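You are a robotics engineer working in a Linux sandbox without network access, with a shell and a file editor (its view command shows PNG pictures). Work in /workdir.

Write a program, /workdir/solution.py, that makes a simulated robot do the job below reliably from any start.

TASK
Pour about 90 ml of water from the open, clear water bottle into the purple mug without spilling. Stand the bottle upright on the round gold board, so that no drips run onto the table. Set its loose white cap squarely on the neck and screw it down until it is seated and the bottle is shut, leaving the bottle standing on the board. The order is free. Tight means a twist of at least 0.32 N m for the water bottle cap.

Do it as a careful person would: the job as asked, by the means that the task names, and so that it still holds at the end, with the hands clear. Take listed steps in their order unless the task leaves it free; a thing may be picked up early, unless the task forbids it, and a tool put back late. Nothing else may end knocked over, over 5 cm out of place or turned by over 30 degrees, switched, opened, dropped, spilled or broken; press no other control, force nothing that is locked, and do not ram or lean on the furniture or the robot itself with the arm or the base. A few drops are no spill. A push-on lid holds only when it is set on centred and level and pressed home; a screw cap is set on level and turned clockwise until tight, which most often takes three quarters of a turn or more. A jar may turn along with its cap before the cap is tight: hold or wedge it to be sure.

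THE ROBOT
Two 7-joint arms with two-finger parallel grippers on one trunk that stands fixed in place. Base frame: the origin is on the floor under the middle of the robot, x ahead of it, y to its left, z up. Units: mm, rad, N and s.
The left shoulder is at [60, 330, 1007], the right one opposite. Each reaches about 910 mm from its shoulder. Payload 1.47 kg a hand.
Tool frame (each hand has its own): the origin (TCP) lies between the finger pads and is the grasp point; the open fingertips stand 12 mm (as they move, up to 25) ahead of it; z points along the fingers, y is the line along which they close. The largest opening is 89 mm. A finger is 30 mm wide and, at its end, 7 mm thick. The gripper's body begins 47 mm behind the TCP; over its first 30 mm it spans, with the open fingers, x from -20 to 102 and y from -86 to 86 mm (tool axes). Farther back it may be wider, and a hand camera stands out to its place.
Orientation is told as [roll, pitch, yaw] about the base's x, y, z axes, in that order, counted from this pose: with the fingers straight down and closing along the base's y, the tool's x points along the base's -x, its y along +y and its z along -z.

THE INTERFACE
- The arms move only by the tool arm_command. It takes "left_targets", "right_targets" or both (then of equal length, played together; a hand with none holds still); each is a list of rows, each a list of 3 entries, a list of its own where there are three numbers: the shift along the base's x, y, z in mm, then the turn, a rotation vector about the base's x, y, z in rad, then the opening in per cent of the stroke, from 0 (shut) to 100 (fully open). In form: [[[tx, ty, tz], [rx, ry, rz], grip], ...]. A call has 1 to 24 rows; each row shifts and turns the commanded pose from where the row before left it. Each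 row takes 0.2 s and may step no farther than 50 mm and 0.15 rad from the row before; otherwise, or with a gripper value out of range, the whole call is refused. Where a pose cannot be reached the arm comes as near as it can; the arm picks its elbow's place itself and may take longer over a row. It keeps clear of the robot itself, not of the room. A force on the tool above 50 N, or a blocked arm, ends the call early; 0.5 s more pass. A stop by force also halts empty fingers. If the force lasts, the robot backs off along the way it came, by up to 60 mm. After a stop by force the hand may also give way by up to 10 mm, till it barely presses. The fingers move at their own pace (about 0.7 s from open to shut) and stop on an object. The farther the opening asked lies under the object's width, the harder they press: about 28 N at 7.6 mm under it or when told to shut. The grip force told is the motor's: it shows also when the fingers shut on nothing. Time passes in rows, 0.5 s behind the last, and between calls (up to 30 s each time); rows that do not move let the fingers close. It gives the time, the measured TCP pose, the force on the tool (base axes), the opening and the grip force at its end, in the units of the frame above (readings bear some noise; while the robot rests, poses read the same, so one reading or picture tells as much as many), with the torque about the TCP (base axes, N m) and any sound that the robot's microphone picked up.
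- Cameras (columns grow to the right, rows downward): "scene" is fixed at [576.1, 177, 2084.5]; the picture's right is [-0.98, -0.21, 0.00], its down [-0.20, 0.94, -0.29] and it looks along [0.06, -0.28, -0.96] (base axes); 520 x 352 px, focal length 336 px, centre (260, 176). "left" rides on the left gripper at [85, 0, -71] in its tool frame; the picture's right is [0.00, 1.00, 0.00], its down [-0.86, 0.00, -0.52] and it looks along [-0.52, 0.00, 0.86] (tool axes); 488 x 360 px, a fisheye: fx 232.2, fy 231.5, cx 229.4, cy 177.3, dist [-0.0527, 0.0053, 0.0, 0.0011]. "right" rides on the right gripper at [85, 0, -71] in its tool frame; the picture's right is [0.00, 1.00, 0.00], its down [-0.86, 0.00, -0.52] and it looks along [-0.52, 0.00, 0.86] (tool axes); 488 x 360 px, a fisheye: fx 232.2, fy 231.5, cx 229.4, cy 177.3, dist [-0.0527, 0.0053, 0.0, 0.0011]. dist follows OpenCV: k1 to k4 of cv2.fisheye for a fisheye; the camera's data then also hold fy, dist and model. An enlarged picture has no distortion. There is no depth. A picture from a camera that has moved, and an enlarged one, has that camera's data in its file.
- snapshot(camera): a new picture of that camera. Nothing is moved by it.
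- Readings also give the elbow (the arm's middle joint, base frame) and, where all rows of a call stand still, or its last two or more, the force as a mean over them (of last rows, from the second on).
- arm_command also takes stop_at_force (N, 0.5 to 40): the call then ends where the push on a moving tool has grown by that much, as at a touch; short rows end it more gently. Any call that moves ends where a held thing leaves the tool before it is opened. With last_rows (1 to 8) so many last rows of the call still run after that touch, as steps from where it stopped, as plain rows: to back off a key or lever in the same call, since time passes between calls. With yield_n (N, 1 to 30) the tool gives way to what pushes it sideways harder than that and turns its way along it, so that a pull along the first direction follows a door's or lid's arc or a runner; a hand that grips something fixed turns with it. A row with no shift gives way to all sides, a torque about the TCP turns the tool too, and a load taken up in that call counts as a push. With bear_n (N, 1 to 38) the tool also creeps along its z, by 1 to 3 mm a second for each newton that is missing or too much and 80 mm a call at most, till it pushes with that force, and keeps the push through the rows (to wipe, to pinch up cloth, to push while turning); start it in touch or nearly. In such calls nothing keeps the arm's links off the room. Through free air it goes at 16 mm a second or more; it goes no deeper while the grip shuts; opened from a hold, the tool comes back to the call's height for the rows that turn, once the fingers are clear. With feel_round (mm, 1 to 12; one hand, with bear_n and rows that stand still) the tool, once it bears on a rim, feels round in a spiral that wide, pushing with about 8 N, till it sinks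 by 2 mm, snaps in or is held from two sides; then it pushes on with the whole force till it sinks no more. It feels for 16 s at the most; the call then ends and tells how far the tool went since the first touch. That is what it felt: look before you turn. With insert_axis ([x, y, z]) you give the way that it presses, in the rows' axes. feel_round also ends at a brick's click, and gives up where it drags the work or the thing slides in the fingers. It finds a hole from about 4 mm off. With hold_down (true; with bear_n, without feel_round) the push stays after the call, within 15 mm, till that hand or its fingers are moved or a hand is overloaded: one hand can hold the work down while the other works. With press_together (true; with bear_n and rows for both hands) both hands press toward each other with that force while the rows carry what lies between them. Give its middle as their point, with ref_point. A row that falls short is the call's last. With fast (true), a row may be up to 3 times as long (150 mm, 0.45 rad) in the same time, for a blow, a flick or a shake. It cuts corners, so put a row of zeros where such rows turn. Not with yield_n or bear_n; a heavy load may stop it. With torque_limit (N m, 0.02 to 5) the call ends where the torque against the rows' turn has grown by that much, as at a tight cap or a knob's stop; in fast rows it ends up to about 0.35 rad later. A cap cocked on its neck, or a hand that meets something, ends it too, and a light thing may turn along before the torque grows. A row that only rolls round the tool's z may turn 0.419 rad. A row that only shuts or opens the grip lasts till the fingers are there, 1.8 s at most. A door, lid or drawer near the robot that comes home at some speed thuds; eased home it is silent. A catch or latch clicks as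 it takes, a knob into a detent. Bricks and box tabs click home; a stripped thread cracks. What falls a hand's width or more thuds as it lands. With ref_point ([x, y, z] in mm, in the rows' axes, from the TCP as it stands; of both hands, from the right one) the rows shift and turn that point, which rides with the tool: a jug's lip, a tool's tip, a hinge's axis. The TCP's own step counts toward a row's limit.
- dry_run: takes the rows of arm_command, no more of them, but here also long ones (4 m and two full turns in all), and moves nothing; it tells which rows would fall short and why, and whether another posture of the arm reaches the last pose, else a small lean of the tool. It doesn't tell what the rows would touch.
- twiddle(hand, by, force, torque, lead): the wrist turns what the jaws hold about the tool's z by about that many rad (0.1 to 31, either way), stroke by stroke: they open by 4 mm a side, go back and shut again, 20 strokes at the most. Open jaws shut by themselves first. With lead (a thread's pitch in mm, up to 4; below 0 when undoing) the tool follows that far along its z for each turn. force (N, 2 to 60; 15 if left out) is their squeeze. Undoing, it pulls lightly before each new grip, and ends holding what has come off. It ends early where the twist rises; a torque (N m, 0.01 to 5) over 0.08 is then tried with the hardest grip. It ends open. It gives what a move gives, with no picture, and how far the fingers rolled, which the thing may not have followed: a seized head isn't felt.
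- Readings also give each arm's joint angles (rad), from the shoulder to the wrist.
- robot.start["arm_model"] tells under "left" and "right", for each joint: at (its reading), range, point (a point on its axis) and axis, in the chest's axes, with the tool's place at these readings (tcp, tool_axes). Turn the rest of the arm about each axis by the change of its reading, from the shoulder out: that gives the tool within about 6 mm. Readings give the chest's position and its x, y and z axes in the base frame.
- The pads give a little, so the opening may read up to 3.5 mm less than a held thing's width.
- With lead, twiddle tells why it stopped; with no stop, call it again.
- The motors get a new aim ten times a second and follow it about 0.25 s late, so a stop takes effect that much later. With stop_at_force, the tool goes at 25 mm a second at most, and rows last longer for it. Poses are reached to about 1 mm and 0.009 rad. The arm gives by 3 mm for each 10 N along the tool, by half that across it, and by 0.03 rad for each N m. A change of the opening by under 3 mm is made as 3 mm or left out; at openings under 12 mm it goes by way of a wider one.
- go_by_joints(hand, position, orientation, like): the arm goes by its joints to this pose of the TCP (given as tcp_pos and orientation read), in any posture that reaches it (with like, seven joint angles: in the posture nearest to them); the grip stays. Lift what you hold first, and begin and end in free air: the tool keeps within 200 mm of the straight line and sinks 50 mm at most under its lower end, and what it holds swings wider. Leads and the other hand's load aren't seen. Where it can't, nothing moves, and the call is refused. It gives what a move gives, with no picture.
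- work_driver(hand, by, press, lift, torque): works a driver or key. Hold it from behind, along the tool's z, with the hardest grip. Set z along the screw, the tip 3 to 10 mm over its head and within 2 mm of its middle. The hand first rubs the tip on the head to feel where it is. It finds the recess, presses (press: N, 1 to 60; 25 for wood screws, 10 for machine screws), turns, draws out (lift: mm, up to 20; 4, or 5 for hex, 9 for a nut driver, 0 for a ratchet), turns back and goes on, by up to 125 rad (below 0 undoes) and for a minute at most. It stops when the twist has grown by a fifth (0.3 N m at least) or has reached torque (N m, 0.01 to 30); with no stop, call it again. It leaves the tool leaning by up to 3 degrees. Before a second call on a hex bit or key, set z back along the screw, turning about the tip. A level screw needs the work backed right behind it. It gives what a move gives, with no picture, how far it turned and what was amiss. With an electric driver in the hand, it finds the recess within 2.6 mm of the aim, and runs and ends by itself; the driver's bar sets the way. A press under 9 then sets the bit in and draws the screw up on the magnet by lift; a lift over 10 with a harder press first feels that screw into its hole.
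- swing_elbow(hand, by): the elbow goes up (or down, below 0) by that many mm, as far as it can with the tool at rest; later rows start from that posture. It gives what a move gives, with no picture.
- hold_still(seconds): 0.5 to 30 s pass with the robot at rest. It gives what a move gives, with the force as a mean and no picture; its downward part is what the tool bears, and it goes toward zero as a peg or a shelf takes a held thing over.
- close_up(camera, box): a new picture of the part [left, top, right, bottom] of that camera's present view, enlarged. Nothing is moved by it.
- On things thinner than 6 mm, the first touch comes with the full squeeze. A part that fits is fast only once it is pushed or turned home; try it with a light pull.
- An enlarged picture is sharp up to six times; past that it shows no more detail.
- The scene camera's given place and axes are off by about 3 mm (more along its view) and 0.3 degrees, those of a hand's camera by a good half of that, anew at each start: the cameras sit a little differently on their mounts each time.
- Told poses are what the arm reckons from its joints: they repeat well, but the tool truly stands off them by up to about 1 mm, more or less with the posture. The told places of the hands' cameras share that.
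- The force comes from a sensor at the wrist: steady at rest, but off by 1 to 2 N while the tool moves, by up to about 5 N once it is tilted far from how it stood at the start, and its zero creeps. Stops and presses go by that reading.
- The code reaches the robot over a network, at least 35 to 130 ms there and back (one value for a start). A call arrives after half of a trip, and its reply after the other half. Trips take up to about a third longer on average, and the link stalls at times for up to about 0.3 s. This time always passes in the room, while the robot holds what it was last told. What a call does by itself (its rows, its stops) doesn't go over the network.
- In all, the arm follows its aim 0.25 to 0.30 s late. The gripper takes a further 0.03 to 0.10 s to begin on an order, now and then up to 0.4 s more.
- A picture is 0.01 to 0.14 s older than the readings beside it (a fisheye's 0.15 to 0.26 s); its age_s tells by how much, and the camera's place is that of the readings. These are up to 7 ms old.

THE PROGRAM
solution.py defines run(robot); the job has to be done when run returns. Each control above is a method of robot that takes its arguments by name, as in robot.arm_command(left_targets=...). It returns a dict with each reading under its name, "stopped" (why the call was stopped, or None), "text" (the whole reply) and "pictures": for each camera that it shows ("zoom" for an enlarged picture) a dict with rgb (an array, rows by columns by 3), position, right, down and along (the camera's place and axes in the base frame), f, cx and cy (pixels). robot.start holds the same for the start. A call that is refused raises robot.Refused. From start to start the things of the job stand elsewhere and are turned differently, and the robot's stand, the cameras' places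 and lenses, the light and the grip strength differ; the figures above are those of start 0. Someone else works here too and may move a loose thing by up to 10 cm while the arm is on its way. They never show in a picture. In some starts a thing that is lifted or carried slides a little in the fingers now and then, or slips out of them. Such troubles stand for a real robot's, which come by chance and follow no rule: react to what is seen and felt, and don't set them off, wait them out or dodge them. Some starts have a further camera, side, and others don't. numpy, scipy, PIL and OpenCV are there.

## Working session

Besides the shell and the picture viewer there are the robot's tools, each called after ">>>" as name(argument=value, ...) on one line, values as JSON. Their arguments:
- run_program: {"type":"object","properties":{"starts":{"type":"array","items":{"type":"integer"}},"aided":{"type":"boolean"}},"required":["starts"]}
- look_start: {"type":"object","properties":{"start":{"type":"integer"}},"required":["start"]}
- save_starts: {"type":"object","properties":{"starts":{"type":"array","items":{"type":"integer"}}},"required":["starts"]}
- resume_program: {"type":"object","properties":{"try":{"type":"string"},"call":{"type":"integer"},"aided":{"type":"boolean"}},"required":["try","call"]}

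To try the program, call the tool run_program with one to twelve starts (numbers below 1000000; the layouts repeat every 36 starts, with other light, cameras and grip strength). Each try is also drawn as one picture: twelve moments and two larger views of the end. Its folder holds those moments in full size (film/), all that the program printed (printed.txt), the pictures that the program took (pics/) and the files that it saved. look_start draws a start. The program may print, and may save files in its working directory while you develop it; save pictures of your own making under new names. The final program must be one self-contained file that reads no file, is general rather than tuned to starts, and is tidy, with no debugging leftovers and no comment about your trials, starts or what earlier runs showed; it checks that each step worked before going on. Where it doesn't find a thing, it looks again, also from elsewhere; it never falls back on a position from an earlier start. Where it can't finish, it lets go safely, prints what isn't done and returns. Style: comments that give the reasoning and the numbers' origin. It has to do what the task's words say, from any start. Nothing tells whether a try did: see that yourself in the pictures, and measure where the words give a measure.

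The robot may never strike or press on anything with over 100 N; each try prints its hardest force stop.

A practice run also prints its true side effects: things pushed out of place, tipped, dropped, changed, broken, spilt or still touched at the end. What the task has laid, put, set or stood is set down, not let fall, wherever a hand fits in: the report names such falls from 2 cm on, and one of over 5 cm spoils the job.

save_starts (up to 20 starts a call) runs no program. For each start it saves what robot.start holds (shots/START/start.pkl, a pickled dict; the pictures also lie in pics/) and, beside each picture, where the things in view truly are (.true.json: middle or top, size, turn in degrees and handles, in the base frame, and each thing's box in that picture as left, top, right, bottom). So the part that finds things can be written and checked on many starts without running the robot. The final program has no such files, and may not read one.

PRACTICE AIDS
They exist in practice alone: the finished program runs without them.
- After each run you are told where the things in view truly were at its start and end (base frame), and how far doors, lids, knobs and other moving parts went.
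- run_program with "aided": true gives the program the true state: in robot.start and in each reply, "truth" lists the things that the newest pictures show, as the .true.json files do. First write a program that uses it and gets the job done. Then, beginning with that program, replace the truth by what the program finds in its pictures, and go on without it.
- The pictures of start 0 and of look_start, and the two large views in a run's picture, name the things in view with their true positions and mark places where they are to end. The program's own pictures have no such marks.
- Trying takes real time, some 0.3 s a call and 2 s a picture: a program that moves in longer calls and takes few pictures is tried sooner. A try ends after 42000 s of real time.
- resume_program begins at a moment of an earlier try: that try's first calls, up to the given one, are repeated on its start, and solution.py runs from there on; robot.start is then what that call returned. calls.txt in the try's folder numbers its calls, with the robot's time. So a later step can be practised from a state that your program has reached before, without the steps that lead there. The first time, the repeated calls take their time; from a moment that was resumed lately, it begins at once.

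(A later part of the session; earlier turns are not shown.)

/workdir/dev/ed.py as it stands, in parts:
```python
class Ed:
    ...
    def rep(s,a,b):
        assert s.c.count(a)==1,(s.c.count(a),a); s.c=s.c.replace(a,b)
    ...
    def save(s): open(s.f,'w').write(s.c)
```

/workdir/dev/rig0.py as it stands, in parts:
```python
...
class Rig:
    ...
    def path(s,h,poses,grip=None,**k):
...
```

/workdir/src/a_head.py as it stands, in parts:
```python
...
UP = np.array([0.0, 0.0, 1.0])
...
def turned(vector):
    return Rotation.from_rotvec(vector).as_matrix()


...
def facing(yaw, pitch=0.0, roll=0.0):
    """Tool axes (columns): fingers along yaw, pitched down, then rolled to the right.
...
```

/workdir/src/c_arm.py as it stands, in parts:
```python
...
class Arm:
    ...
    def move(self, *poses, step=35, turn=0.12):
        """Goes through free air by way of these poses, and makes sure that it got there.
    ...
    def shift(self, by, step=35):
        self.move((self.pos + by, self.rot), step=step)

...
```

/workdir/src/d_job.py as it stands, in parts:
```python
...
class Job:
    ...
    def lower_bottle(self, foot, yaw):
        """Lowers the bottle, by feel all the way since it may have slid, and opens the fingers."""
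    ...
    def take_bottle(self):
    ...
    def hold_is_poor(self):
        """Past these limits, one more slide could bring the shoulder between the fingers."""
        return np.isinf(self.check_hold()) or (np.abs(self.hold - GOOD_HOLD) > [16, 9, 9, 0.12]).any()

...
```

```bash
cd /workdir; sed -n 1,420p src/d_job.py
```

```text
# ---------------------------------------------------------------- the job

WANTED, ABOUT = 90.0, 15.0
# The mug, gauged with weighed amounts: its water line, as water_line sees it, lies 3.6 mm
# high for none and rises 1 mm for each 3.36 ml.
LINE_ZERO, ML_PER_MM = 3.6, 3.36
EMPTY_WEIGHT, ML_WEIGHT = 0.34, 0.00981  # of the bare bottle, and of one ml
# What the bottle can hold at a tilt in degrees, reckoned from its shape.
TILTS = np.arange(72, 99, 2)
HOLDS = np.array([425, 408, 388, 364, 330, 291, 248, 205, 161, 120, 82, 49, 25, 10])
# The stream dwindles long before that: after a 6 s pour of so many ml, so many more remain.
POURS, LAGS = [0, 10, 20, 45], [25, 37, 42, 45]

# Openings in per cent of 89 mm. The bottle's thin wall bears about 16 N at a gap of 59 mm,
# then buckles and may crack at 55 mm; 61 % gives just that squeeze. The 32 mm cap gets the
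# full squeeze at 25 %; 60 % leaves 10 mm on either side of it, 50 % leaves 6, 43 % leaves 3.
BOTTLE_GRIP, CAP_GRIP, CAP_OPEN, CAP_LOOSE, CAP_CAGED = 61, 25, 60, 50, 43
# Gaps under these show that the fingers hold nothing: they have reached the opening asked.
BOTTLE_GAP, CAP_GAP = 55.5, 28.0
# The bottle is taken 40 mm under its shoulder and 4 mm ahead of the tool point, so that it
# may slide a good way before it comes loose or its label hides behind the gripper's body.
GRIP_HEIGHT, GRIP_AHEAD = 110.0, 4.0
GOOD_HOLD = np.array([LABEL_MIDDLE - GRIP_HEIGHT, 0, GRIP_AHEAD, 0])
# Nearly shut, the fingertips stand 23 mm ahead of the tool point and 15 mm to its sides.
TIP_AHEAD, TIP_HALF = 23.0, 15.0
TIP_CORNER = np.array([-TIP_HALF, 0, TIP_AHEAD])  # the lower one, when the hand leans
# The twist asked for is 0.32 N m; a third more covers the error of the wrist's sensor.
TWIST, THREAD_PITCH = 0.42, 2.7

# Heights of the tool point: a carried bottle clears the mug by 40 mm, and an empty hand
# clears the standing bottle by 10 mm.
CARRY = TABLE + MUG_HEIGHT + GRIP_HEIGHT + 40
OVER_ALL = TABLE + BOTTLE_HEIGHT + 62

# Points of the bottle, from the label's middle: x up its axis, y to the hand's right.
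FOOT = np.array([-LABEL_MIDDLE, 0, 0])
MOUTH = np.array([BOTTLE_HEIGHT - LABEL_MIDDLE, 0, 0])
LIP = MOUTH + [0, NECK_RADIUS, 0]

# Poses high over the table. At the first of each an arm is out of the other's way; the
# others give its camera a different view, with the steel's glare lying elsewhere.
OUTLOOKS = {
    "right": [(at((480, -430), 1260), facing(0.6, 0.3)), (at((580, -120), 1260), facing(1.0, 0.3)),
              (at((560, -450), 1260), facing(0.15, 0.5))],
    "left": [(at((340, 470), 1290), facing(0.0, 1.3)), (at((520, 180), 1260), facing(-0.5, 0.8)),
             (at((560, 0), 1230), facing(-0.8, 0.8))]}

# Where the bottle's mouth is held for capping: the left hand reaches it straight from
# above, and the right wrist stays higher than the mug.
CAPPING = at((505, 110), TABLE + 50 + BOTTLE_HEIGHT)
# Where the bottle waits while the cap is fetched, and the cap while the bottle is brought.
BOTTLE_WAITS, CAP_WAITS = (540, -480), at((510, 320), CAPPING[2] + 50)


class Job:
    def __init__(self, robot):
        self.rig = Rig(robot)
        self.left, self.right = Arm(self.rig, "left"), Arm(self.rig, "right")
        # Where the things were last seen, and the corners of the area that they spanned at first.
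        self.board = self.rim = self.cap = self.foot = self.area = None
        # The arm that has the bottle, how the bottle sits in it, and its camera's error in that.
        self.holder = self.hold = self.bias = None
        # The cap's top in the left tool frame, and that hand's yaw and lean as it took it.
        self.cap_hold = self.cap_yaw = self.cap_lean = None
        self.seat = None  # from the bottle's mouth to the top of the cap set on it
        self.content, self.poured = None, 0.0  # what the bottle and the mug are thought to hold
        self.upside_down = self.has_cap = False
        self.filled = self.cap_on = self.tight = self.on_board = False

    # ---- finding things

    def search(self, name, arm, spot):
        """Calls spot(cameras) where the arm is, then from each outlook, till it finds."""
        for outlook in [None] + OUTLOOKS[arm.side]:
            if outlook:
                arm.move(outlook)
            place = spot((arm.side, "scene"))
            if place is not None:
                return place
        raise Trouble(f"the {name} is not to be seen")

    def spot_round(self, cameras, chart, least, fit, z, radius, sure):
        """Checks the best places of a map in enlarged pictures; None if none holds up."""
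        charts = {camera: chart(self.rig.look(camera)) for camera in cameras}
        for guess in peaks(sum(charts.values()), least, 6):
            near = np.linalg.norm(PLAN - guess, axis=-1) < 20
            for camera in cameras:
                if charts[camera][near].max() >= least / 2:
                    place, quality = fit(self.rig.look_closely(camera, at(guess, z), radius), guess, 24)
                    if quality > sure:
                        return place
        return None

    def spot_mug(self, cameras):
        return self.spot_round(cameras, mug_map, 0.4, fit_rim, TABLE + MUG_HEIGHT, 70, 0.6)

    def spot_cap(self, cameras):
        return self.spot_round(cameras, cap_map, 0.25, fit_cap, TABLE + CAP_HEIGHT, 50, 0.75)

    def spot_bottle(self, cameras):
        return self.spot_round(cameras, bottle_map, 0.25, fit_standing, TABLE + LABEL_MIDDLE, 80, 0.42)

    def spot_board(self, cameras):
        found = peaks(sum(board_map(self.rig.look(camera)) for camera in cameras), 0.7, 1)
        return at(found[0], TABLE + BOARD_THICK) if found else None

    def park(self, arm):
        """Draws a hand back from whatever it is at, and takes it out of the other's way."""
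        pos, rot = arm.pos, arm.rot
        if pos[2] < OVER_ALL + 25:
            back = pos - 75 * rot[:, 2] + 65 * UP
            away = at(pos - 190 * rot[:, 2], max(back[2], OVER_ALL))
            arm.command(arm.rows([(back, rot), (away, rot)], 25, 0.1))
        arm.change_posture(*OUTLOOKS[arm.side][0], FROM_ABOVE if arm is self.left else FROM_SIDE["right"])

    def search_with_both(self, name, spot):
        try:
            return self.search(name, self.right, spot)
        except Trouble:
            self.park(self.right)
            place = self.search(name, self.left, spot)
            self.park(self.left)
            return place

    def survey(self):
        self.park(self.left)
        self.park(self.right)
        self.board = self.search_with_both("board", self.spot_board)
        self.rim = self.search_with_both("mug", self.spot_mug)
        self.cap = self.search_with_both("cap", self.spot_cap)
        self.foot = self.search_with_both("bottle", self.spot_bottle)
        self.area = np.sort([self.foot, self.cap, self.board], 0)[::2, :2]

    def glance_at_mug(self):
        """Notes if the mug has been moved, before a hand goes down near it."""
        rim = self.spot_mug(("scene",))
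        if rim is not None and apart(rim, self.rim) > 12:
            self.rim = rim

    # ---- holding the bottle

    def floor_at(self, place):
        return TABLE + BOARD_THICK * (apart(place, self.board) < BOARD_RADIUS)

    def grasp_way(self, foot, yaw):
        """The poses of the first look, of the second look, and of the grip."""
        rot = facing(yaw)
        middle, ahead = foot + UP * GRIP_HEIGHT, rot[:, 2]
        return [(at(middle - 190 * ahead, OVER_ALL), rot), (middle - 75 * ahead + 65 * UP, rot),
                (middle - GRIP_AHEAD * ahead, rot)]

    def grasp_yaw(self, arm, foot):
        """The best direction for taking or standing the bottle at a place; None if there is none.

        The fingers point a little left of the line from the shoulder, which keeps the
        wrist bent and away from the pose in which two of its axes fall together.
        """
        for offset in (0.45, 0.3, 0.6, 0.15, 0.75, 0.9, 1.05, 0.05):
            yaw = arm.bearing(foot) + offset
            way = self.grasp_way(foot, yaw)
            pos, rot = way[-1]
            room = min(min(room_for_hand(p, rot, self.rim), room_for_forearm(arm.shoulder, p, rot, self.rim))
                       for p in np.linspace(pos, way[1][0], 4))
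            if room > 8 and arm.reaches(*way, (pos + 30 * UP + 6 * rot[:, 2], rot)):
                return yaw
        return None

    def bottle_is_there(self, arm):
        foot, quality = fit_standing(self.rig.look(arm.side), self.foot, 20, self.floor_at(self.foot))
        if quality > 0.25:
            self.foot = foot
        return quality > 0.25

    def see_bottle_in_hand(self, arm, guess, span):
        return fit_held_bottle(self.rig.look(arm.side), arm.pos, arm.rot, arm.gap, guess, span)

    def grasp_bottle(self, arm, yaw, stages=(0, 1, 2)):
        """Takes the bottle, looking at each stage of the way. False if it is no longer there."""
        arm.opening = 100
        for stage in stages:
            arm.move(self.grasp_way(self.foot, yaw)[stage], step=35 - 10 * stage)
            if not self.bottle_is_there(arm):
                break
        else:
            if self.close_on_bottle(arm, yaw):
                return True
        arm.move(*self.grasp_way(self.foot, yaw)[stage::-1])
        return False

    def close_on_bottle(self, arm, yaw):
        """Shuts the fingers round the standing bottle and lifts it a little, if they hold it."""
        arm.move(self.grasp_way(self.foot, yaw)[2], step=10)
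        tare = arm.force()[2]
        arm.grip(BOTTLE_GRIP)
        seen, quality = self.see_bottle_in_hand(arm, GOOD_HOLD, [4, 2, 6, 0.04])
        if not BOTTLE_GAP < arm.gap < 68 or quality < 0.35:
            arm.grip(100)
            return False
        # The bottle still stands upright and the fingers have centred it, so all but its
        # depth is known; what the camera tells beyond that is the camera's own error.
        self.hold = np.array([self.foot[2] + LABEL_MIDDLE - arm.pos[2], 0, seen[2], 0])
        self.bias, self.holder, self.on_board = seen - self.hold, arm, False
        arm.shift(25 * UP, step=10)
        if self.content is None:
            # The sensor is good to 0.7 N, or 70 ml; erring high makes the first pour too small.
            # A bottle that seems nearly empty may not have left the table, and counts as full.
            weighed = (tare - arm.force()[2] - EMPTY_WEIGHT) / ML_WEIGHT
            self.content = weighed + 35 if weighed > 1.5 * WANTED else HOLDS[0]
        return True

    def check_hold(self):
        """Measures anew how the bottle sits in the fingers; tells how far its mouth has slid.

        A bottle that is felt but not seen counts as having slid without limit.
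        """
        if self.holder.gap < BOTTLE_GAP:
            raise Trouble("the bottle has slipped out of the hand")
        # From a little too high in the fingers to as low as they can still hold it.
        middle = (self.hold + self.bias) * [0, 1, 1, 1] - [6, 0, 0, 0]
        seen, quality = self.see_bottle_in_hand(self.holder, middle, [32, 0, 8, 0.16])
        if quality < 0.27:
            return np.inf
        before, self.hold = self.in_hand(MOUTH), seen - self.bias
        return np.linalg.norm(self.in_hand(MOUTH) - before)

    def in_hand(self, point):
        return self.hold[:3] + turned([0, -self.hold[3], 0]) @ point

    def place_of(self, point):
        return self.holder.pos + self.holder.rot @ self.in_hand(point)

    def carrying(self, point, place, axes):
        """The hand's pose that brings a point of the bottle to a place, with these axes."""
        rot = axes @ turned([0, self.hold[3], 0])
        return place - rot @ self.in_hand(point), rot

    def aloft(self, place):
        """The tool point's place for carrying over another, higher by as much as the bottle has slid.

        It is drawn toward the shoulder if need be: stretched out, the arm cannot lift high.
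        """
        slid, shoulder = max(0, GOOD_HOLD[0] - self.hold[0]), self.holder.shoulder
        too_far = max(0, apart(place, shoulder) - 820 + 0.4 * slid)
        return at(place, CARRY + slid) + too_far * unit(at(shoulder - place, 0))

    def lift_bottle(self):
        """Raises the bottle over the mug's height, and only then sets it upright."""
        arm = self.holder
        yaw, pos = np.arctan2(*arm.rot[1::-1, 2]), self.aloft(arm.pos)
        pos[2] = max(pos[2], arm.pos[2])
        arm.move((pos, arm.rot), (pos, facing(yaw) @ turned([0, self.hold[3], 0])))

    def carry_to(self, place, yaw):
        self.lift_bottle()
        pos, rot = self.carrying(FOOT, at(place, TABLE), facing(yaw))
        self.holder.move((self.aloft(pos), rot))
        self.holder.raise_elbow()

    def lower_bottle(self, foot, yaw):
        """Lowers the bottle, by feel all the way since it may have slid, and opens the fingers."""
        arm = self.holder
        # At the last touch the table takes over the bottle's weight, which is under 3.5 N.
        for height, force in ((18, 8), (-10, 3)):
            self.check_hold()
            touched = arm.touch(*self.carrying(FOOT, foot + height * UP, facing(yaw)), force)
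        if not touched:
            raise Trouble("the bottle finds nothing to stand on")
        self.foot = at(self.place_of(FOOT), foot[2])
        arm.grip(100)
        self.holder = None

    def leave_bottle(self, arm, yaw):
        way = self.grasp_way(self.foot, yaw)
        arm.move(way[1], step=20)
        stands = self.bottle_is_there(arm)
        arm.move(way[0])
        if not stands:
            raise Trouble("the bottle does not stand where it was set down")

    def free_places(self, *others):
        """Places for setting something down, clear of the mug and of these others.

        The area that bottle, cap and board first spanned is free of clutter on its near side.
        A place lies either wholly on the board or wholly beside it.
        """
        places = PLAN[::5, ::5].reshape(-1, 2)
        places = places[((places > self.area[0] - 10) & (places < self.area[1] + 10)).all(1)]
        return [at(p, self.floor_at(p)) for p in places if all(apart(p, other) > 85 for other in others)
                and apart(p, self.rim) > 160 and abs(apart(p, self.board) - BOARD_RADIUS) > 45]

    def bring_bottle_nearer(self):
        """The left hand moves a bottle that the right hand cannot take where it stands."""
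        left, right = self.left, self.right
        right.move(OUTLOOKS["right"][0])
        places = self.free_places(self.cap)
        places.sort(key=lambda p: max(apart(p, left.shoulder), apart(p, right.shoulder)))
        places = [p for p in places[:20] if self.grasp_yaw(right, p) is not None]
        ready = (at((500, 330), 1270), facing(0.45))
        left.change_posture(*ready, FROM_SIDE["left"])
        yaw = self.grasp_yaw(left, self.foot)
        goal = next(((p, y) for p in places if (y := self.grasp_yaw(left, p)) is not None), None)
        if yaw is None or goal is None:
            raise Trouble("the bottle is out of reach")
        if self.grasp_bottle(left, yaw):
            self.carry_to(*goal)
            self.lower_bottle(*goal)
            self.leave_bottle(left, goal[1])
        left.move(ready)
        self.park(left)

    def take_bottle(self):
        for _ in range(5):
            yaw = self.grasp_yaw(self.right, self.foot)
            if yaw is None:
                self.bring_bottle_nearer()
            elif self.grasp_bottle(self.right, yaw):
                return
            self.foot = self.search("bottle", self.right, self.spot_bottle)
            self.glance_at_mug()
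        raise Trouble("the bottle could not be taken")

    def hold_is_poor(self):
        """Past these limits, one more slide could bring the shoulder between the fingers."""
        return np.isinf(self.check_hold()) or (np.abs(self.hold - GOOD_HOLD) > [16, 9, 9, 0.12]).any()

    def renew_hold(self):
        """Stands the bottle on the board, where it may drip, and takes it afresh."""
        if not self.grasp_bottle(self.right, self.lower_onto_board(), stages=(1, 2)):
            self.take_bottle()

    # ---- pouring

    def pouring(self, yaw, tilt):
        """The pose for a tilt in degrees, with the lip low over the mug.

        The lip stays 14 mm short of the middle, as the stream leaves it forward. Its
        heights keep the bottle's shoulder 5 mm clear of the rim and of the handle.
        """
        height = np.interp(tilt, [60, 70, 76, 80, 85, 90, 95], [80, 48, 34, 26, 19, 14, 11])
        lip = self.rim + height * UP - 14 * facing(yaw)[:, 1]
        return self.carrying(LIP, lip, facing(yaw, 0, np.radians(tilt)))

    def peering(self, yaw):
        """The pose in which the camera looks past the bottle, steeply into the mug.

        The bottle leans by 57 degrees, at which even a nearly full one does not run.
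        """
        rot = facing(yaw, 0.3, 0.96)
        return self.rim - rot @ (CAMERA + 200 * unit([-0.42, 0.57, 0.70])), rot

    def pouring_yaw(self):
        """A direction for pouring in which the arm is not folded tight.

        With the wrist within 200 mm of the shoulder, the elbow is pushed aside.
        """
        arm = self.right
        for offset in (0.55, 0.7, 0.4, 0.85, 0.25, 1.0, 1.2, 1.4):
            yaw = arm.bearing(self.rim) + offset
            way = [self.peering(yaw)] + [self.pouring(yaw, tilt) for tilt in (60, 80, 98)]
            if (all(apart(pos - WRIST * rot[:, 2], arm.shoulder) > 200 for pos, rot in way)
                    and arm.reaches((at(way[0][0], CARRY), facing(yaw)), *way)):
                return yaw
        raise Trouble("the mug is out of reach")

    def go_to_mug(self):
        """Goes to where it can look into the mug, in a sound hold; returns the hand's yaw."""
        for _ in range(5):
            self.lift_bottle()
            yaw = self.pouring_yaw()
            pos, rot = self.peering(yaw)
            self.carry_to(pos, yaw)
            if not self.hold_is_poor():
                self.right.move((self.aloft(pos), rot), (pos, rot))
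                return yaw
            self.renew_hold()
        raise Trouble("the bottle keeps sliding in the hand")

    def measure_water(self):
        """Notes where the mug is and what it holds. False if it is no longer there."""
        view = self.rig.look_closely("right", self.rim, 52)
        rim, quality = fit_rim(view, self.rim, 15)
        if quality < 0.65:
            return False
        self.rim, line = rim, water_line(view, rim)
        if line is not None:
            self.poured = max(line - LINE_ZERO, 0) * ML_PER_MM
        return True

    def tip(self, yaw, amount):
        """Pours about so much and comes back to look into the mug; returns the tilt reached.

        At 66 degrees no water runs yet, and half of the rim shows: if the mug is not
        there any more, or the bottle has slid far, nothing is poured and the tilt is None.
        """
        arm, reached = self.right, None
        arm.move(self.pouring(yaw, 60), self.pouring(yaw, 66))
        rim, quality = fit_rim(self.rig.look("right"), self.rim, 12)
        if not self.hold_is_poor() and quality > 0.3 and apart(rim, self.rim) < 7:
            tilt = np.interp(amount + np.interp(amount, POURS, LAGS) - self.content, -HOLDS, TILTS)
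            way = [self.pouring(yaw, t) for t in (60, 66, 70, *np.linspace(74, tilt - 1.5, 7), tilt)]
            try:
                arm.move(*way[1:])
                self.rig.act("hold_still", seconds=5.5)
                reached = np.degrees(np.arccos((arm.rot @ swung(self.hold[3]))[2]))
            finally:
                arm.move(*way[-3::-2])
        arm.move(self.peering(yaw))
        return reached

    def pour(self):
        """Pours in a few goes, and reads the mug's water line after each.

        Once water has run, the tilt at which it dwindled tells what the bottle holds.
        A go may miss by a third, and none can be taken back, so each aims that much short.
        """
        yaw, before, tilt = self.go_to_mug(), self.poured, None
        for _ in range(16):
            if not self.measure_water():
                self.lift_bottle()
                self.rim = self.search("mug", self.right, self.spot_mug)
```

```bash
cd /workdir; sed -n 420,820p src/d_job.py; cat src/e_run.py
```

```text
                self.rim = self.search("mug", self.right, self.spot_mug)
                yaw = self.go_to_mug()
                continue
            if tilt is not None:
                self.content = np.interp(tilt, TILTS, HOLDS) + np.interp(self.poured - before, POURS, LAGS)
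            missing, before, tilt = WANTED - self.poured, self.poured, None
            if missing < 5:
                self.filled = True
                return
            if self.hold_is_poor():
                self.renew_hold()
                yaw = self.go_to_mug()
            else:
                tilt = self.tip(yaw, min(45, 0.7 * missing + 3))
        raise Trouble("the mug does not fill")

    # ---- the cap

    def cap_way(self, cap, yaw, lean):
        """The poses of the first look, of the second look, and of the grip.

        The fingertips' lower corner ends 3 mm over the table. The more the hand leans,
        the nearer to that corner the cap has to lie to be held by most of its height.
        """
        rot, outward = facing(yaw, np.pi / 2 - lean), facing(yaw)[:, 2]
        beyond = np.clip(2.5 / np.tan(lean + 1e-6), 5, TIP_HALF)
        pos = cap - beyond * outward - (CAP_HEIGHT - 3) * UP - rot @ TIP_CORNER
        return [(pos + 110 * UP - 50 * outward, rot), (pos + 30 * UP - 5 * outward, rot), (pos, rot)]

    def cap_approach(self):
        """The most upright hand that reaches the cap and clears the mug, as yaw and lean."""
        for lean in np.radians([0, 12, 24, 36, 48]):
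            for offset in (0, 0.4, -0.4, 0.8, -0.8, 1.2, -1.2):
                yaw = self.left.bearing(self.cap) + offset
                way = self.cap_way(self.cap, yaw, lean)
                if all(room_for_hand(*pose, self.rim) > 10 for pose in way):
                    if self.left.reaches(*way, (way[1][0] + 15 * facing(yaw)[:, 2], way[1][1])):
                        return yaw, lean
                    break
        raise Trouble("the cap is out of reach")

    def cap_is_there(self):
        """Notes where the cap lies, and which way up unless the hand is so low as to shade it."""
        view = self.rig.look_closely("left", self.cap, 45)
        cap, quality = fit_cap(view, self.cap, 18, self.floor_at(self.cap))
        if quality > 0.7:
            self.cap = cap
            if self.left.pos[2] > cap[2] + 80:
                self.upside_down = shows_hollow(view, cap)
        return quality > 0.7

    def close_on_cap(self):
        """Shuts the fingers; opens them again unless the gap is the cap's width."""
        self.left.grip(CAP_GRIP)
        if 29.5 < self.left.gap < 35:
            return True
        self.left.grip(CAP_OPEN)
        return False

    def grasp_cap(self):
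        """Takes the cap, looking twice on the way. False if it is no longer there."""
        arm = self.left
        yaw, lean = self.cap_approach()
        arm.opening = CAP_OPEN
        for stage in (0, 1):
            arm.move(self.cap_way(self.cap, yaw, lean)[stage])
            if not self.cap_is_there():
                arm.move(self.cap_way(self.cap, yaw, lean)[0])
                return False
        way = self.cap_way(self.cap, yaw, lean)
        arm.move(*way[1:], step=10)
        self.has_cap = self.close_on_cap()
        self.cap_hold = arm.rot.T @ (self.cap - arm.pos) * [1, 0, 1]
        self.cap_yaw, self.cap_lean = yaw, lean
        arm.move(way[1], way[0])
        return self.has_cap

    def lay_cap_down(self, place):
        left, cap = self.left, at(place, self.floor_at(place) + CAP_HEIGHT)
        way = self.cap_way(cap, self.cap_yaw, self.cap_lean)
        left.move(*way[:2])
        if not left.touch(way[2][0] - 8 * UP, way[2][1], 4):
            raise Trouble("the cap finds nothing to lie on")
        left.grip(CAP_OPEN)
        self.cap, self.has_cap = cap, False
        left.move(way[1], way[0])

    def quarter_turns(self, place, yaw):
        """The poses of two swings, which roll the cap onto its side and then on over.

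        Each is gripped at a lean of 60 degrees and set down at one of -30, where the camera
        nears the table. The cap's middle lies in the fingers so that their corners stay
        just off the table at both ends.
        """
        floor, half, swings = at(place, self.floor_at(place)), CAP_HEIGHT / 2, []
        rots = [facing(yaw, np.radians(90 - lean)) for lean in (60, 60, 60, 15, -30, -30)]
        for middle, first, last in (([-11, 0, 21], half, CAP_RADIUS), ([0, 0, 22], CAP_RADIUS, half)):
            heights = first + 3, first, 35, 35, 35, last + 6
            swings.append([(floor + height * UP - rot @ middle, rot) for height, rot in zip(heights, rots)])
        return swings

    def turning_place(self):
        """A place where the hand can make those swings, and its yaw for them.

        They are in reach up to about 630 mm from the shoulder. Within that the place
        lies far to the right, as the camera sweeps low toward the clutter on the left.
        """
        left = self.left
        places = [p for p in self.free_places() if apart(p, left.shoulder) < 680]
        for place in sorted(places, key=lambda p: (max(apart(p, left.shoulder), 630), p[1]))[::3]:
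            for yaw in left.bearing(place) + np.array([0, 0.8, 1.2, 1.5]):
                way = self.cap_way(place + CAP_HEIGHT * UP, yaw, self.cap_lean)
                way += way[:1] + sum(self.quarter_turns(place + 15 * facing(yaw)[:, 2], yaw), [])
                if all(room_for_hand(*pose, self.rim) > 15 for pose in way) and left.reaches(*way):
                    return place, yaw
        raise Trouble("there is no room to turn the cap over")

    def turn_cap_over(self):
        """Rights a cap that the hand has taken upside down, as it may lie after a fall.

        Between the swings the fingers stay close round it, or it would roll away.
        """
        left = self.left
        place, yaw = self.turning_place()
        self.cap_yaw = yaw
        self.lay_cap_down(place)
        pos, rot = self.quarter_turns(self.cap, yaw)[0][0]
        left.move((pos + 70 * UP, rot), (pos + 12 * UP, rot))
        for way in self.quarter_turns(self.cap, yaw) if self.cap_is_there() else ():
            left.move(*way[:2], step=10)
            if not self.close_on_cap():
                break
            left.move(*way[2:], step=15)
            left.touch(way[-1][0] - 10 * UP, way[-1][1], 3)
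            left.grip(CAP_CAGED)
            left.shift(3 * UP)
        left.move((left.pos + 20 * UP, left.rot), self.cap_way(self.cap, yaw, self.cap_lean)[0])

    def take_cap(self):
        if self.has_cap:
            self.lay_cap_down(self.cap)
        for _ in range(6):
            if not self.grasp_cap():
                self.cap = self.search("cap", self.left, self.spot_cap)
            elif self.upside_down:
                self.turn_cap_over()
            else:
                return
        raise Trouble("the cap could not be taken")

    def cap_top(self):
        return self.left.pos + self.left.rot @ self.cap_hold

    def bringing_cap(self, top):
        """The left hand's pose that holds the cap level, with its top at a place."""
        rot = facing(self.left.bearing(CAPPING), np.pi / 2 - self.cap_lean)
        return top - rot @ self.cap_hold, rot

    def cap_offset(self):
        """From the bottle's mouth to the cap's top."""
        return self.cap_top() - self.place_of(MOUTH)

    def capping(self):
        """The right hand's pose that holds the bottle upright at the capping place."""
        return self.carrying(MOUTH, CAPPING, facing(self.right.bearing(CAPPING) + 0.45))

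    def withdraw_cap_hand(self):
        """Up off the neck, then aside, so that the bottle can be moved."""
        left, aside = self.left, CAP_WAITS + 15 * UP
        left.move((at(left.pos, aside[2]), left.rot), (aside, left.rot), step=20)

    def present_bottle(self):
        """Brings the bottle to the capping place in a sound hold, and aims it there."""
        for _ in range(6):
            if self.hold_is_poor():
                self.withdraw_cap_hand()
                self.renew_hold()
            elif apart(self.place_of(MOUTH), CAPPING) < 30:
                return self.right.move(self.capping(), step=15)
            self.carry_to(CAPPING, self.right.bearing(CAPPING) + 0.45)
            self.right.move(self.capping())
        raise Trouble("the bottle keeps sliding in the hand")

    def lower_cap(self, off, start):
        """Lowers the cap by feel, so far off the mouth; tells how high over it its top rests."""
        left, aim = self.left, self.place_of(MOUTH) + off
        left.move(self.bringing_cap(at(aim, max(self.cap_top()[2], aim[2] + start))),
                  self.bringing_cap(aim + start * UP), step=15)
        left.touch(*self.bringing_cap(aim + (start - 24) * UP), 4)
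        if left.gap < CAP_GAP:
            raise Trouble("the cap has slipped out of the hand")
        return self.cap_offset()[2]

    def feel_rim(self):
        """How high over the mouth the cap's top is when it rests on the neck's rim.

        The touch is too far off the middle for it to go in. The camera gives that height
        within 2 mm; any more is the cap having slid in the fingers, which is noted.
        """
        felt = self.lower_cap(12 * self.right.rot[:, 1], CAP_HEIGHT + 10)
        self.left.shift(5 * UP)
        on_rim = np.clip(felt, CAP_HEIGHT - 2, CAP_HEIGHT + 2)
        self.cap_hold += self.left.rot.T @ UP * (on_rim - felt)
        return on_rim

    def feel_cap_on(self, off, on_rim):
        """Lowers the cap onto the neck and circles till it sinks; tells whether it did.

        Over the neck the cap comes to rest on the thread, 9 mm lower than on the rim.
        """
        if on_rim - self.lower_cap(off, on_rim + 4) < 5.5:
            self.left.command(self.left.still(2), bear_n=8, feel_round=5, insert_axis=[0, 0, -1])
        return self.check_hold() < 6 and 5.5 < on_rim - self.cap_offset()[2] < 13

    def set_cap_on(self):
        """Brings both together and lets the cap find its way over the neck by feel.

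        It gives up if the fingertips reach over 20 mm below the cap's top, as they would
        then meet the neck's collar.
        """
        left = self.left
        left.move(self.bringing_cap(CAP_WAITS))
        # Each pair of fingers centres its load, so the aim is least sure along the right hand.
        for across, along in ((0, 0), (0, 0), (0, -3), (0, 3), (3, 0), (-3, 0)):
            self.present_bottle()
            on_rim = self.feel_rim()
            if left.rot[2] @ (self.cap_hold - TIP_CORNER) > 20:
                break
            if self.feel_cap_on(self.right.rot @ [0, across, along], on_rim):
                self.seat = self.cap_offset()
                left.grip(CAP_LOOSE)
                self.has_cap, self.cap_on = False, True
                return
            left.move(self.bringing_cap(at(self.cap_top(), CAPPING[2] + 35)), step=15)
        self.withdraw_cap_hand()

    def cap_bottle(self):
        """Puts the cap on, taking it afresh if it slides in the fingers or out of them."""
        for _ in range(5):
            self.carry_to(BOTTLE_WAITS, 0.2)
            self.glance_at_mug()
            try:
                self.take_cap()
                self.set_cap_on()
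            except Trouble:
                if self.left.gap > CAP_GAP or self.holder is None:
                    raise
                self.has_cap = False
                self.left.grip(CAP_OPEN)
                self.park(self.left)
            if self.cap_on:
                return
        raise Trouble("the cap does not go over the neck")

    def take_hold_of_cap(self):
        """Shuts the fingers on the cap from straight above; tells whether it is between them.

        The fingertips reach 10 mm down the cap, and so stay off the neck's collar.
        """
        self.cap_hold, self.cap_lean = np.array([0, 0, TIP_AHEAD - 10]), 0.0
        self.left.move(self.bringing_cap(self.place_of(MOUTH) + self.seat), step=15)
        return self.close_on_cap()

    def turn_cap(self, by, **options):
        """Turns the cap, if it is found; tells how far, and whether the twist stopped it."""
        rolled, stopped = 0.0, ""
        if self.take_hold_of_cap():
            reply = self.rig.act("twiddle", hand="left", by=by, force=20,
                                 lead=THREAD_PITCH * np.sign(by), **options)
            rolled, stopped = reply["fingers rolled"], reply["stopped"] or ""
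        if self.left.gap < 35:  # undoing ends with the cap in the hand
            self.left.touch(self.left.pos - 10 * UP, self.left.rot, 4)
        self.left.grip(CAP_LOOSE)
        return rolled, "torque asked for" in stopped

    def screw_cap_down(self):
        """Turns the cap till the twist rises, and again if the bottle has slid meanwhile."""
        left, rolled = self.left, 0.0
        astray = apart(left.pos, CAPPING) > 60 or self.check_hold() > 4
        for _ in range(6):
            if astray:
                left.move((at(left.pos, max(left.pos[2], CAP_WAITS[2] + 15)), left.rot), step=15)
                self.present_bottle()
                left.move(self.bringing_cap(at(CAPPING, CAP_WAITS[2])))
            more, stiff = self.turn_cap(9, torque=TWIST)
            rolled += more
            astray = self.check_hold() > 4 or not stiff
            if not astray:
                # A square cap runs for about three quarters of a turn; a cocked one jams early.
                if rolled > 3.8:
                    self.tight = True
                    return left.move((left.pos + 40 * UP, left.rot), OUTLOOKS["left"][0])
                self.turn_cap(-rolled - 1)
                rolled = 0.0
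        raise Trouble("the cap does not go tight")

    # ---- the board

    def place_on_board(self):
        """The place nearest the board's middle that the hand reaches, and its yaw.

        Up to 78 mm from the middle, the bottle's foot is still 10 mm inside the edge.
        """
        ways = self.holder.bearing(self.board) + np.radians([180, 135, 90, 225, 270, 45, 315])
        for off in range(0, 79, 13):
            for way in ways[:7 if off else 1]:
                foot = self.board + off * facing(way)[:, 2]
                if (yaw := self.grasp_yaw(self.holder, foot)) is not None:
                    return foot, yaw
        raise Trouble("the board is out of reach")

    def lower_onto_board(self):
        """Stands the bottle on the board, after a fresh look for that; returns the hand's yaw."""
        self.lift_bottle()
        self.glance_at_mug()
        for _ in range(4):
            foot, yaw = self.place_on_board()
            self.carry_to(foot, yaw)
            board = self.search("board", self.holder, self.spot_board)
            if apart(board, self.board) < 20:
                self.carry_to(foot, yaw)
                self.lower_bottle(foot, yaw)
                return yaw
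            self.board = board
        raise Trouble("the board does not stay in its place")

    def stand_on_board(self):
        self.leave_bottle(self.right, self.lower_onto_board())
        self.board = self.search("board", self.right, self.spot_board)
        self.on_board = apart(self.foot, self.board) < BOARD_RADIUS - LABEL_RADIUS
        if not self.on_board:
            raise Trouble("the board is no longer under the bottle")

    # ---- the whole job

    def do(self):
        """Does whatever is still to be done."""
        if self.area is None:
            self.survey()
        self.take_bottle()
        if not self.filled:
            self.pour()
        if not self.cap_on:
            self.cap_bottle()
        if not self.tight:
            self.screw_cap_down()
        self.stand_on_board()

    def let_go(self):
        """Sets down what the hands still hold, and takes them out of the way."""
        def note_losses():
            self.has_cap &= self.left.gap > CAP_GAP
            if self.holder and self.holder.gap < BOTTLE_GAP:
                arm, self.holder = self.holder, None
                arm.grip(100)

        def free_left():
            if self.holder is not self.left:
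                self.left.grip(CAP_GRIP if self.has_cap else 100)
                self.park(self.left)

        def onto_board():
            if self.holder is self.right:
                self.stand_on_board()

        def back_where_it_stood():
            if arm := self.holder:
                yaw = self.grasp_yaw(arm, self.foot) or arm.bearing(self.foot) + 0.45
                self.carry_to(self.foot, yaw)
                self.lower_bottle(self.foot, yaw)

        def free_both():
            for arm in (self.right, self.left):
                if arm is not self.holder:
                    self.park(arm)
            if self.has_cap:
                self.lay_cap_down(self.cap)
                self.park(self.left)

        for step in (note_losses, free_left, onto_board, back_where_it_stood, free_both):
            try:
                step()
            except Trouble as trouble:
                print(f"While letting go: {trouble}.")

    def undone(self):
        steps = ((abs(self.poured - WANTED) < ABOUT, f"the mug holds {self.poured:.0f} ml, not {WANTED:.0f}"),
                 (self.tight, "the cap is not screwed down"),
                 (self.on_board, "the bottle does not stand on the board"))
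        return [text for done, text in steps if not done]


def run(robot):
    job = Job(robot)
    # After a trouble everything is set down, and what is left is begun with a fresh grip.
    for _ in range(4):
        try:
            job.do()
            break
        except Trouble as trouble:
            print(f"Trouble: {trouble}.")
            job.let_go()
        if job.holder or not job.undone():
            break
    if job.undone():
        print("Not done: " + "; ".join(job.undone()) + ".")
    else:
        print(f"Done: about {job.poured:.0f} ml are in the mug, and the shut bottle is on the board.")
```

```bash
cd /workdir; cat src/b_see.py; cat dev/spy.py; cat dev/ed.py
```

```text
# ---------------------------------------------------------------- pictures

# Every place of the table that either arm can reach, in cells of 4 mm.
CELL = 4.0
PLAN = np.stack(np.meshgrid(np.arange(240, 1040, CELL), np.arange(-700, 540, CELL)), -1)


class View:
    """A picture with its camera, split into the colour measures that tell things apart."""

    def __init__(self, picture, position=None):
        self.picture = picture
        self.position = np.array(picture["position"]) if position is None else position
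        self.axes = np.array([picture[k] for k in ("right", "down", "along")])
        rgb = cv2.GaussianBlur(picture["rgb"].astype(np.float32), (0, 0), 0.7)
        self.height, self.width = rgb.shape[:2]
        # The room is mostly steel and white, so its median hue is the camera's cast.
        some = rgb[::4, ::4].reshape(-1, 3)
        some = some[(some.min(1) > 35) & (some.max(1) < 240)]
        if len(some) > 100:
            rgb /= np.clip(np.median(some / some[:, 1:2], 0), 0.8, 1.25)
        r, g, b = cv2.split(rgb)
        total = r + g + b + 40  # the constant keeps the grain of dark parts from counting
        self.light = np.log(g + 15)
        self.orange = (1.5 * r - g - 0.5 * b) / total
        self.yellow = (np.minimum(r, g) - b) / total
        self.purple = np.minimum(b - g, b - r + 2 * (r - g)) / total
        self.colour = (rgb.max(2) - rgb.min(2)) / total

    def project(self, points):
        """Pixel places of base-frame points; far off the picture for points behind it."""
        p = self.picture
        x, y, z = np.moveaxis((points - self.position) @ self.axes.T, -1, 0)
        if p.get("model") == "fisheye":
            off = np.hypot(x, y) + 1e-9
            t = np.arctan2(off, z)
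            scale = t * np.polyval([*p["dist"][::-1], 1.0], t * t) / off
        else:
            scale = 1 / np.maximum(z, 1e-6)
        scale = np.where(z > 1, scale, 1e3)
        return np.stack([p["cx"] + p["f"] * x * scale,
                         p["cy"] + p.get("fy", p["f"]) * y * scale], -1)

    def sample(self, measure, points):
        """A measure's values at base-frame points; NaN outside the picture."""
        uv = np.clip(self.project(points) - 0.5, -9, 9999).astype(np.float32)
        uv = uv.reshape(len(points), -1, 2)
        return cv2.remap(measure, uv, None, cv2.INTER_LINEAR,
                         borderValue=np.nan).reshape(points.shape[:-1])

    def plan(self, measure, z, shift=0.0):
        """A measure laid onto the level plane at height z."""
        return self.sample(measure, np.dstack([PLAN + shift, np.full(PLAN.shape[:2], z)]))

    def grain(self, point):
        """The size of a pixel at a point."""
        return np.linalg.norm(point - self.position) / self.picture["f"]

    def shows(self, point, margin=8):
        u, v = self.project(point)
        return margin < u < self.width - margin and margin < v < self.height - margin


def ring_mean(plan, inner, outer):
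    """At each cell, the plan's mean over a ring around it."""
    n = int(outer / CELL) + 1
    radius = CELL * np.hypot(*np.mgrid[-n:n + 1, -n:n + 1])
    kernel = ((radius >= inner) & (radius <= outer)).astype(np.float32)
    return cv2.filter2D(plan, -1, kernel / kernel.sum(), borderType=cv2.BORDER_REPLICATE)


def board_map(view):
    """High where a yellow disc of the board's size ends all round."""
    yellow = np.clip(np.nan_to_num(view.plan(view.yellow, TABLE + BOARD_THICK)) / 0.12, 0, 1)
    return (ring_mean(yellow, 0, BOARD_RADIUS)
            - ring_mean(yellow, BOARD_RADIUS + 4, BOARD_RADIUS + 30))


def mug_map(view):
    """High where a purple disc lies inside a lighter ring at the height of the rim."""
    z = TABLE + MUG_HEIGHT
    purple = ring_mean(np.nan_to_num(view.plan(view.purple, z)), 0, 28)
    light = np.nan_to_num(view.plan(view.light, z), nan=3.0)
    rim = ring_mean(light, MUG_INNER, MUG_OUTER) - ring_mean(light, 0, 30)
    return np.clip(purple / 0.1, 0, 1) * np.clip(rim, 0, 1.5)


def bottle_map(view):
    """High where two orange bands face the camera with no orange between them.

    The clear bottle itself hardly shows; eggs and the board are orange all through.
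    """
    toward = np.arctan2(*np.moveaxis(view.position[:2] - PLAN, -1, 0)[::-1])
    scores = []
    for angle in (-0.9, -0.45, 0.0, 0.45, 0.9):
        shift = LABEL_RADIUS * np.dstack([np.cos(toward + angle), np.sin(toward + angle)])
        low, high, lower_field, upper_field = (
            view.plan(view.orange, TABLE + h, shift)
            for h in (np.mean(BANDS[0]), np.mean(BANDS[1]), 117.0, 133.0))
        contrast = np.minimum(low, high) - np.maximum(lower_field, upper_field)
        scores.append(np.clip(np.nan_to_num(contrast) / 0.15, -0.5, 1))
    return np.maximum(np.mean(scores, 0), 0)


def cap_map(view):
    """High where a colourless spot of the cap's size is lighter than all around it.

    Two of the eight sides may fail: there the camera sees the cap's own wall. It must lie
    on steel or on the board; eggshells in their green tray look much the same.
    """
    z = TABLE + CAP_HEIGHT
    top = ring_mean(np.nan_to_num(view.plan(view.light, z)), 0, 12)
    around = [view.plan(view.light, z, (CAP_RADIUS + 6) * np.array([np.cos(a), np.sin(a)]))
              for a in np.arange(8) * np.pi / 4]
    contrast = np.sort(np.nan_to_num(top - np.array(around)), 0)[2]
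    colour, yellow = (np.nan_to_num(view.plan(measure, z)) for measure in (view.colour, view.yellow))
    plain = (ring_mean(colour, 0, 12) < 0.06) & (ring_mean(colour * (yellow < 0.03), 20, 45) < 0.035)
    return np.clip(contrast, 0, 0.6) * plain


def peaks(score, least, count):
    """The best few places of a map that score at least so much."""
    score, found = score.copy(), []
    while len(found) < count and score.max() >= least:
        found.append(PLAN.reshape(-1, 2)[score.argmax()])
        score[np.linalg.norm(PLAN - found[-1], axis=-1) < 35] = -1
    return found


def climb(score, start, span, step):
    """The parameters with the best score, by ever finer grids round the 20 best so far.

    score(trials, step) rates many trials at once. It is told the grid's step, so that
    it can look for edges loosely at first and sharply at the end.
    """
    best, span, step = (np.array(v, float) for v in ([start], span, step))
    for _ in range(6):
        ticks = [s * np.arange(-n, n + 1) for s, n in zip(step, np.ceil(span / step - 0.01))]
        trials = best[:, None] + np.stack(np.meshgrid(*ticks), -1).reshape(-1, len(step))
        trials = np.unique(trials.reshape(-1, len(step)).round(6), axis=0)
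        scores = score(trials, step[0])
        best, span, step = trials[np.argsort(-scores)[:20]], np.minimum(span, step / 2), step / 2
    return best[0], float(scores.max())


def edge_rises(view, measure, points, across, full):
    """How a measure rises across an outline, point by point: near 1 if by far more than `full`."""
    rise = view.sample(measure, points + across) - view.sample(measure, points - across)
    rise = np.nan_to_num(rise)
    return rise / np.hypot(rise, full)


def circle(count, first=0.0, last=2 * np.pi):
    angles = first + (np.arange(count) + 0.5) / count * (last - first)
    return np.stack([np.cos(angles), np.sin(angles), 0 * angles], -1)


def fit_circle(view, guess, span, radius, rate):
    """The middle of a level circle, and how well it matches by rate(points, outward)."""
    ring, finest = circle(60), max(0.7, 1.5 * view.grain(guess))

    def score(trials, step):
        middles = np.c_[trials, np.full(len(trials), guess[2])][:, None]
        return rate(middles + radius * ring, ring * max(step, finest)).mean(-1)

    xy, quality = climb(score, guess[:2], [span, span], [2, 2])
    return at(xy, guess[2]), quality


def fit_rim(view, guess, span):
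    """The middle of the mug's rim, which is white round the purple inside."""
    rim, quality = fit_circle(view, at(guess, TABLE + MUG_HEIGHT), span, MUG_INNER,
                              lambda points, outward: edge_rises(view, view.light, points, outward, 0.6))
    inside = view.sample(view.purple, rim + 25 * circle(30)[None])
    return rim, quality * (np.mean(inside > 0.03) > 0.4)


def water_line(view, rim):
    """The height at which the mug's far wall turns from purple to the water's grey, or None.

    Drops and shadows make such steps too, but only the water's runs level all along the
    wall, so a height counts by what 70 % of the wall shows. Water takes a seventh or more
    off the purple; half of that is asked for.
    """
    far = np.arctan2(*(rim - view.position)[1::-1])
    heights = np.arange(-4, 75, 0.25)
    wall = at(rim, TABLE) + MUG_INNER * circle(60, far - 0.8, far + 0.8) + heights[:, None, None] * UP
    purple = np.nan_to_num(view.sample(view.purple, wall))
    steps = np.apply_along_axis(np.correlate, 0, purple, np.repeat([-1, 1], 12) / 12)
    rise = np.percentile(steps, 30, axis=1) / np.median(purple[-60:])
    return heights[rise.argmax() + 12] if rise.max() > 0.07 else None


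def fit_cap(view, guess, span, floor=TABLE):
    """The middle of the lying cap's top, which is mostly lighter than its wall and the table.

    Against the steel's glare it is the darker one, so a stretch of the outline counts
    that way round too, if for a little less.
    """
    def rate(points, outward):
        rises = edge_rises(view, view.light, points, -outward, 0.12).reshape(len(points), -1, 5).mean(-1)
        return np.maximum(rises, -0.7 * rises)

    return fit_circle(view, at(guess, floor + CAP_HEIGHT), span, CAP_RADIUS - 0.3, rate)


def shows_hollow(view, cap):
    """Whether the cap lies upside down: then its 2 mm wall is a light ring round a shade."""
    ring = circle(60)[None]
    return edge_rises(view, view.light, cap + (CAP_RADIUS - 2.4) * ring, 1.3 * ring, 0.25).mean() > 0.4


def fit_fingers(view, pos, rot, gap):
    """By how much the open fingers seem shifted (tool axes): the error of the camera's place.

    Four edges of each black finger stand out: the pad's front and lower edge, and the
    front and outer edge of the finger's flank, which is 7 mm thick.
    """
    x, y, z = 14.6, gap / 2 + 0.4, 10.0
    edges = [((12, y, z), (-12, y, z), (0, 0, 2)),  # from, to, outward
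             ((-x, y, z - 3), (-x, y, -22), (-2, 0, 0)),
             ((x, y + 1, z), (x, y + 6, z), (0.6, 0, 0.8)),
             ((x, y + 7.1, z - 2), (x, y + 7.1, -3), (0, 1, 0))]
    points = np.concatenate([np.linspace(a, b, 8) for a, b, _ in edges])
    across = np.repeat([outward for _, _, outward in edges], 8, 0)
    points, across = (np.r_[v, v * [1, -1, 1]] for v in (points, across))

    def score(trials, step):
        return edge_rises(view, view.light, pos + (points + trials[:, None]) @ rot.T,
                          across @ rot.T * max(step, 0.6), 0.8).mean(-1)

    return climb(score, [0, 0, 0], [7.5] * 3, [1.5] * 3)


def label_share(view, middles, axes, step, gap=None):
    """How well the label's orange bands match, for many middles and axes of the bottle.

    The far side shows through the clear wall; the flanks are too foreshortened to use.
    Between fingers at a gap the thin wall goes oval (0.8 mm of it is each pad's give),
    and the gripper's body hides the lower band's near side.
    """
    near = view.position - middles
    near = unit(near - axes * (near * axes).sum(-1, keepdims=True))
    frames = np.stack([near, np.cross(axes, near), axes], 1)
    arcs = np.r_[circle(15, -1.2, 1.2), circle(11, np.pi - 1.0, np.pi + 1.0)]
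    arcs *= [LABEL_RADIUS + 0.6, gap / 2 + 0.8, 0] if gap else LABEL_RADIUS
    points = np.concatenate([arcs + UP * (h - LABEL_MIDDLE) for band in BANDS for h in band])
    across = np.repeat([1, -1, 1, -1], len(arcs))[:, None] * UP
    if gap:
        seen = (points[:, 2] > 0) | (points[:, 0] < 0)
        points, across = points[seen], across[seen]
    across = across * np.clip(max(step, 1.5 * view.grain(middles[0])), 1.0, 2.2)
    return edge_rises(view, view.orange, middles[:, None] + points @ frames, across @ frames, 0.12).mean(-1)


def fit_standing(view, guess, span, floor=TABLE):
    """The foot of the standing bottle."""
    def score(trials, step):
        middles = np.c_[trials, np.full(len(trials), floor + LABEL_MIDDLE)]
        return label_share(view, middles, np.tile(UP, (len(trials), 1)), step)

    xy, quality = climb(score, guess[:2], [span, span], [2, 2])
    return at(xy, floor), quality


def swung(angle):
    """The tool's x axis, turned about the line along which the fingers close."""
    return np.stack([np.cos(angle), 0 * angle, np.sin(angle)], -1)


def fit_held_bottle(view, pos, rot, gap, guess, span):
    """How the bottle sits in the hand: its label's middle (tool x, y, z) and its swing."""
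    def score(trials, step):
        return label_share(view, pos + trials[:, :3] @ rot.T, swung(trials[:, 3]) @ rot.T, step, gap)

    return climb(score, guess, span, [2, 2, 2, 0.04])




# ---- dev shim (never part of the final file)
import pickle, sys, copy, time
np.set_printoptions(precision=1, suppress=True, linewidth=200)
class Spy:
    def __init__(s, robot):
        s.r = robot; s.start = robot.start; s.Refused = robot.Refused; s.T = {}; s.log = []; s.last = robot.start; s.note(robot.start)
    def note(s, r):
        for t in r.get('truth') or []: s.T[t['name']] = t
        if 'left_tcp_pos' in r: s.last = r
    def true(s, k):
        k = {'mug': 'purple mug', 'bottle': 'water bottle', 'cap': 'water bottle cap', 'board': 'gold cake board'}[k]
        if k not in s.T: return np.full(3, np.nan)
        t = s.T[k]; c = np.array(t['centre'], float)
        if k == 'purple mug': c[:2] -= 19.5 * np.array([np.cos(np.radians(t['yaw'])), np.sin(np.radians(t['yaw']))])
        return c
    def __getattr__(s, name):
        def call(**k):
            r = getattr(s.r, name)(**k); s.note(r)
            f = sys._getframe(1); stack = []
            while f and len(stack) < 7: stack.append(f.f_code.co_name); f = f.f_back
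            e = dict(name=name, args=k, stack=stack, T=copy.deepcopy(s.T), t=s.last['t'], stopped=r.get('stopped'),
                     read={a: b for a, b in s.last.items() if a.startswith(('left', 'right'))})
            if name not in ('snapshot', 'close_up'): e['text'] = r['text']
            else:
                c = dict(list(r['pictures'].values())[0]); c['png'] = cv2.imencode('.png', c.pop('rgb'))[1]; e['pic'] = c
            s.log.append(e)
            return r
        return call
    def dump(s): pickle.dump(s.log, open('log.pkl', 'wb'))
class Ed:
    def __init__(s,f): s.f=f; s.c=open(f).read()
    def rep(s,a,b):
        assert s.c.count(a)==1,(s.c.count(a),a); s.c=s.c.replace(a,b)
    def span(s,a,b,new):
        i=s.c.index(a); j=s.c.index(b,i) if b else len(s.c); s.c=s.c[:i]+new+s.c[j:]
    def save(s): open(s.f,'w').write(s.c)
```

```bash
cd /workdir; cp -r src src_v4; cat > /tmp/e.py <<'EOF'
import sys; sys.path.insert(0,'dev')
from ed import Ed
e=Ed('src/d_job.py')
e.rep('''        """Shuts the fingers round the standing bottle and lifts it a little, if they hold it."""
''','''        """Shuts the fingers round the standing bottle and lifts it a little to weigh it.

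        False if they do not hold it well; it is then left standing.
        """
''')
e.rep('''        arm.shift(25 * UP, step=10)
        if self.content is None:
''','''        arm.shift(25 * UP, step=10)
        if self.hold_is_poor():
            self.lower_bottle(self.foot, yaw)
            return False
        if self.content is None:
''')
e.rep('''        """Raises the bottle over the mug's height, and only then sets it upright."""
''','''        """Raises the bottle over the mug's height, gently as the grip is light, then sets it upright."""
''')
e.rep('''        arm.move((pos, arm.rot), (pos, facing(yaw) @ turned([0, self.hold[3], 0])))
''','''        arm.move((pos, arm.rot), (pos, facing(yaw) @ turned([0, self.hold[3], 0])), step=12)
''')
e.rep('''    def take_bottle(self):
        for _ in range(5):
''','''    def take_bottle(self):
        for _ in range(8):
''')
e.save()
EOF
python3 /tmp/e.py; awk 'length>110' src/*.py; dev/b.sh dev/x5.py
```

```text
(no output)
```

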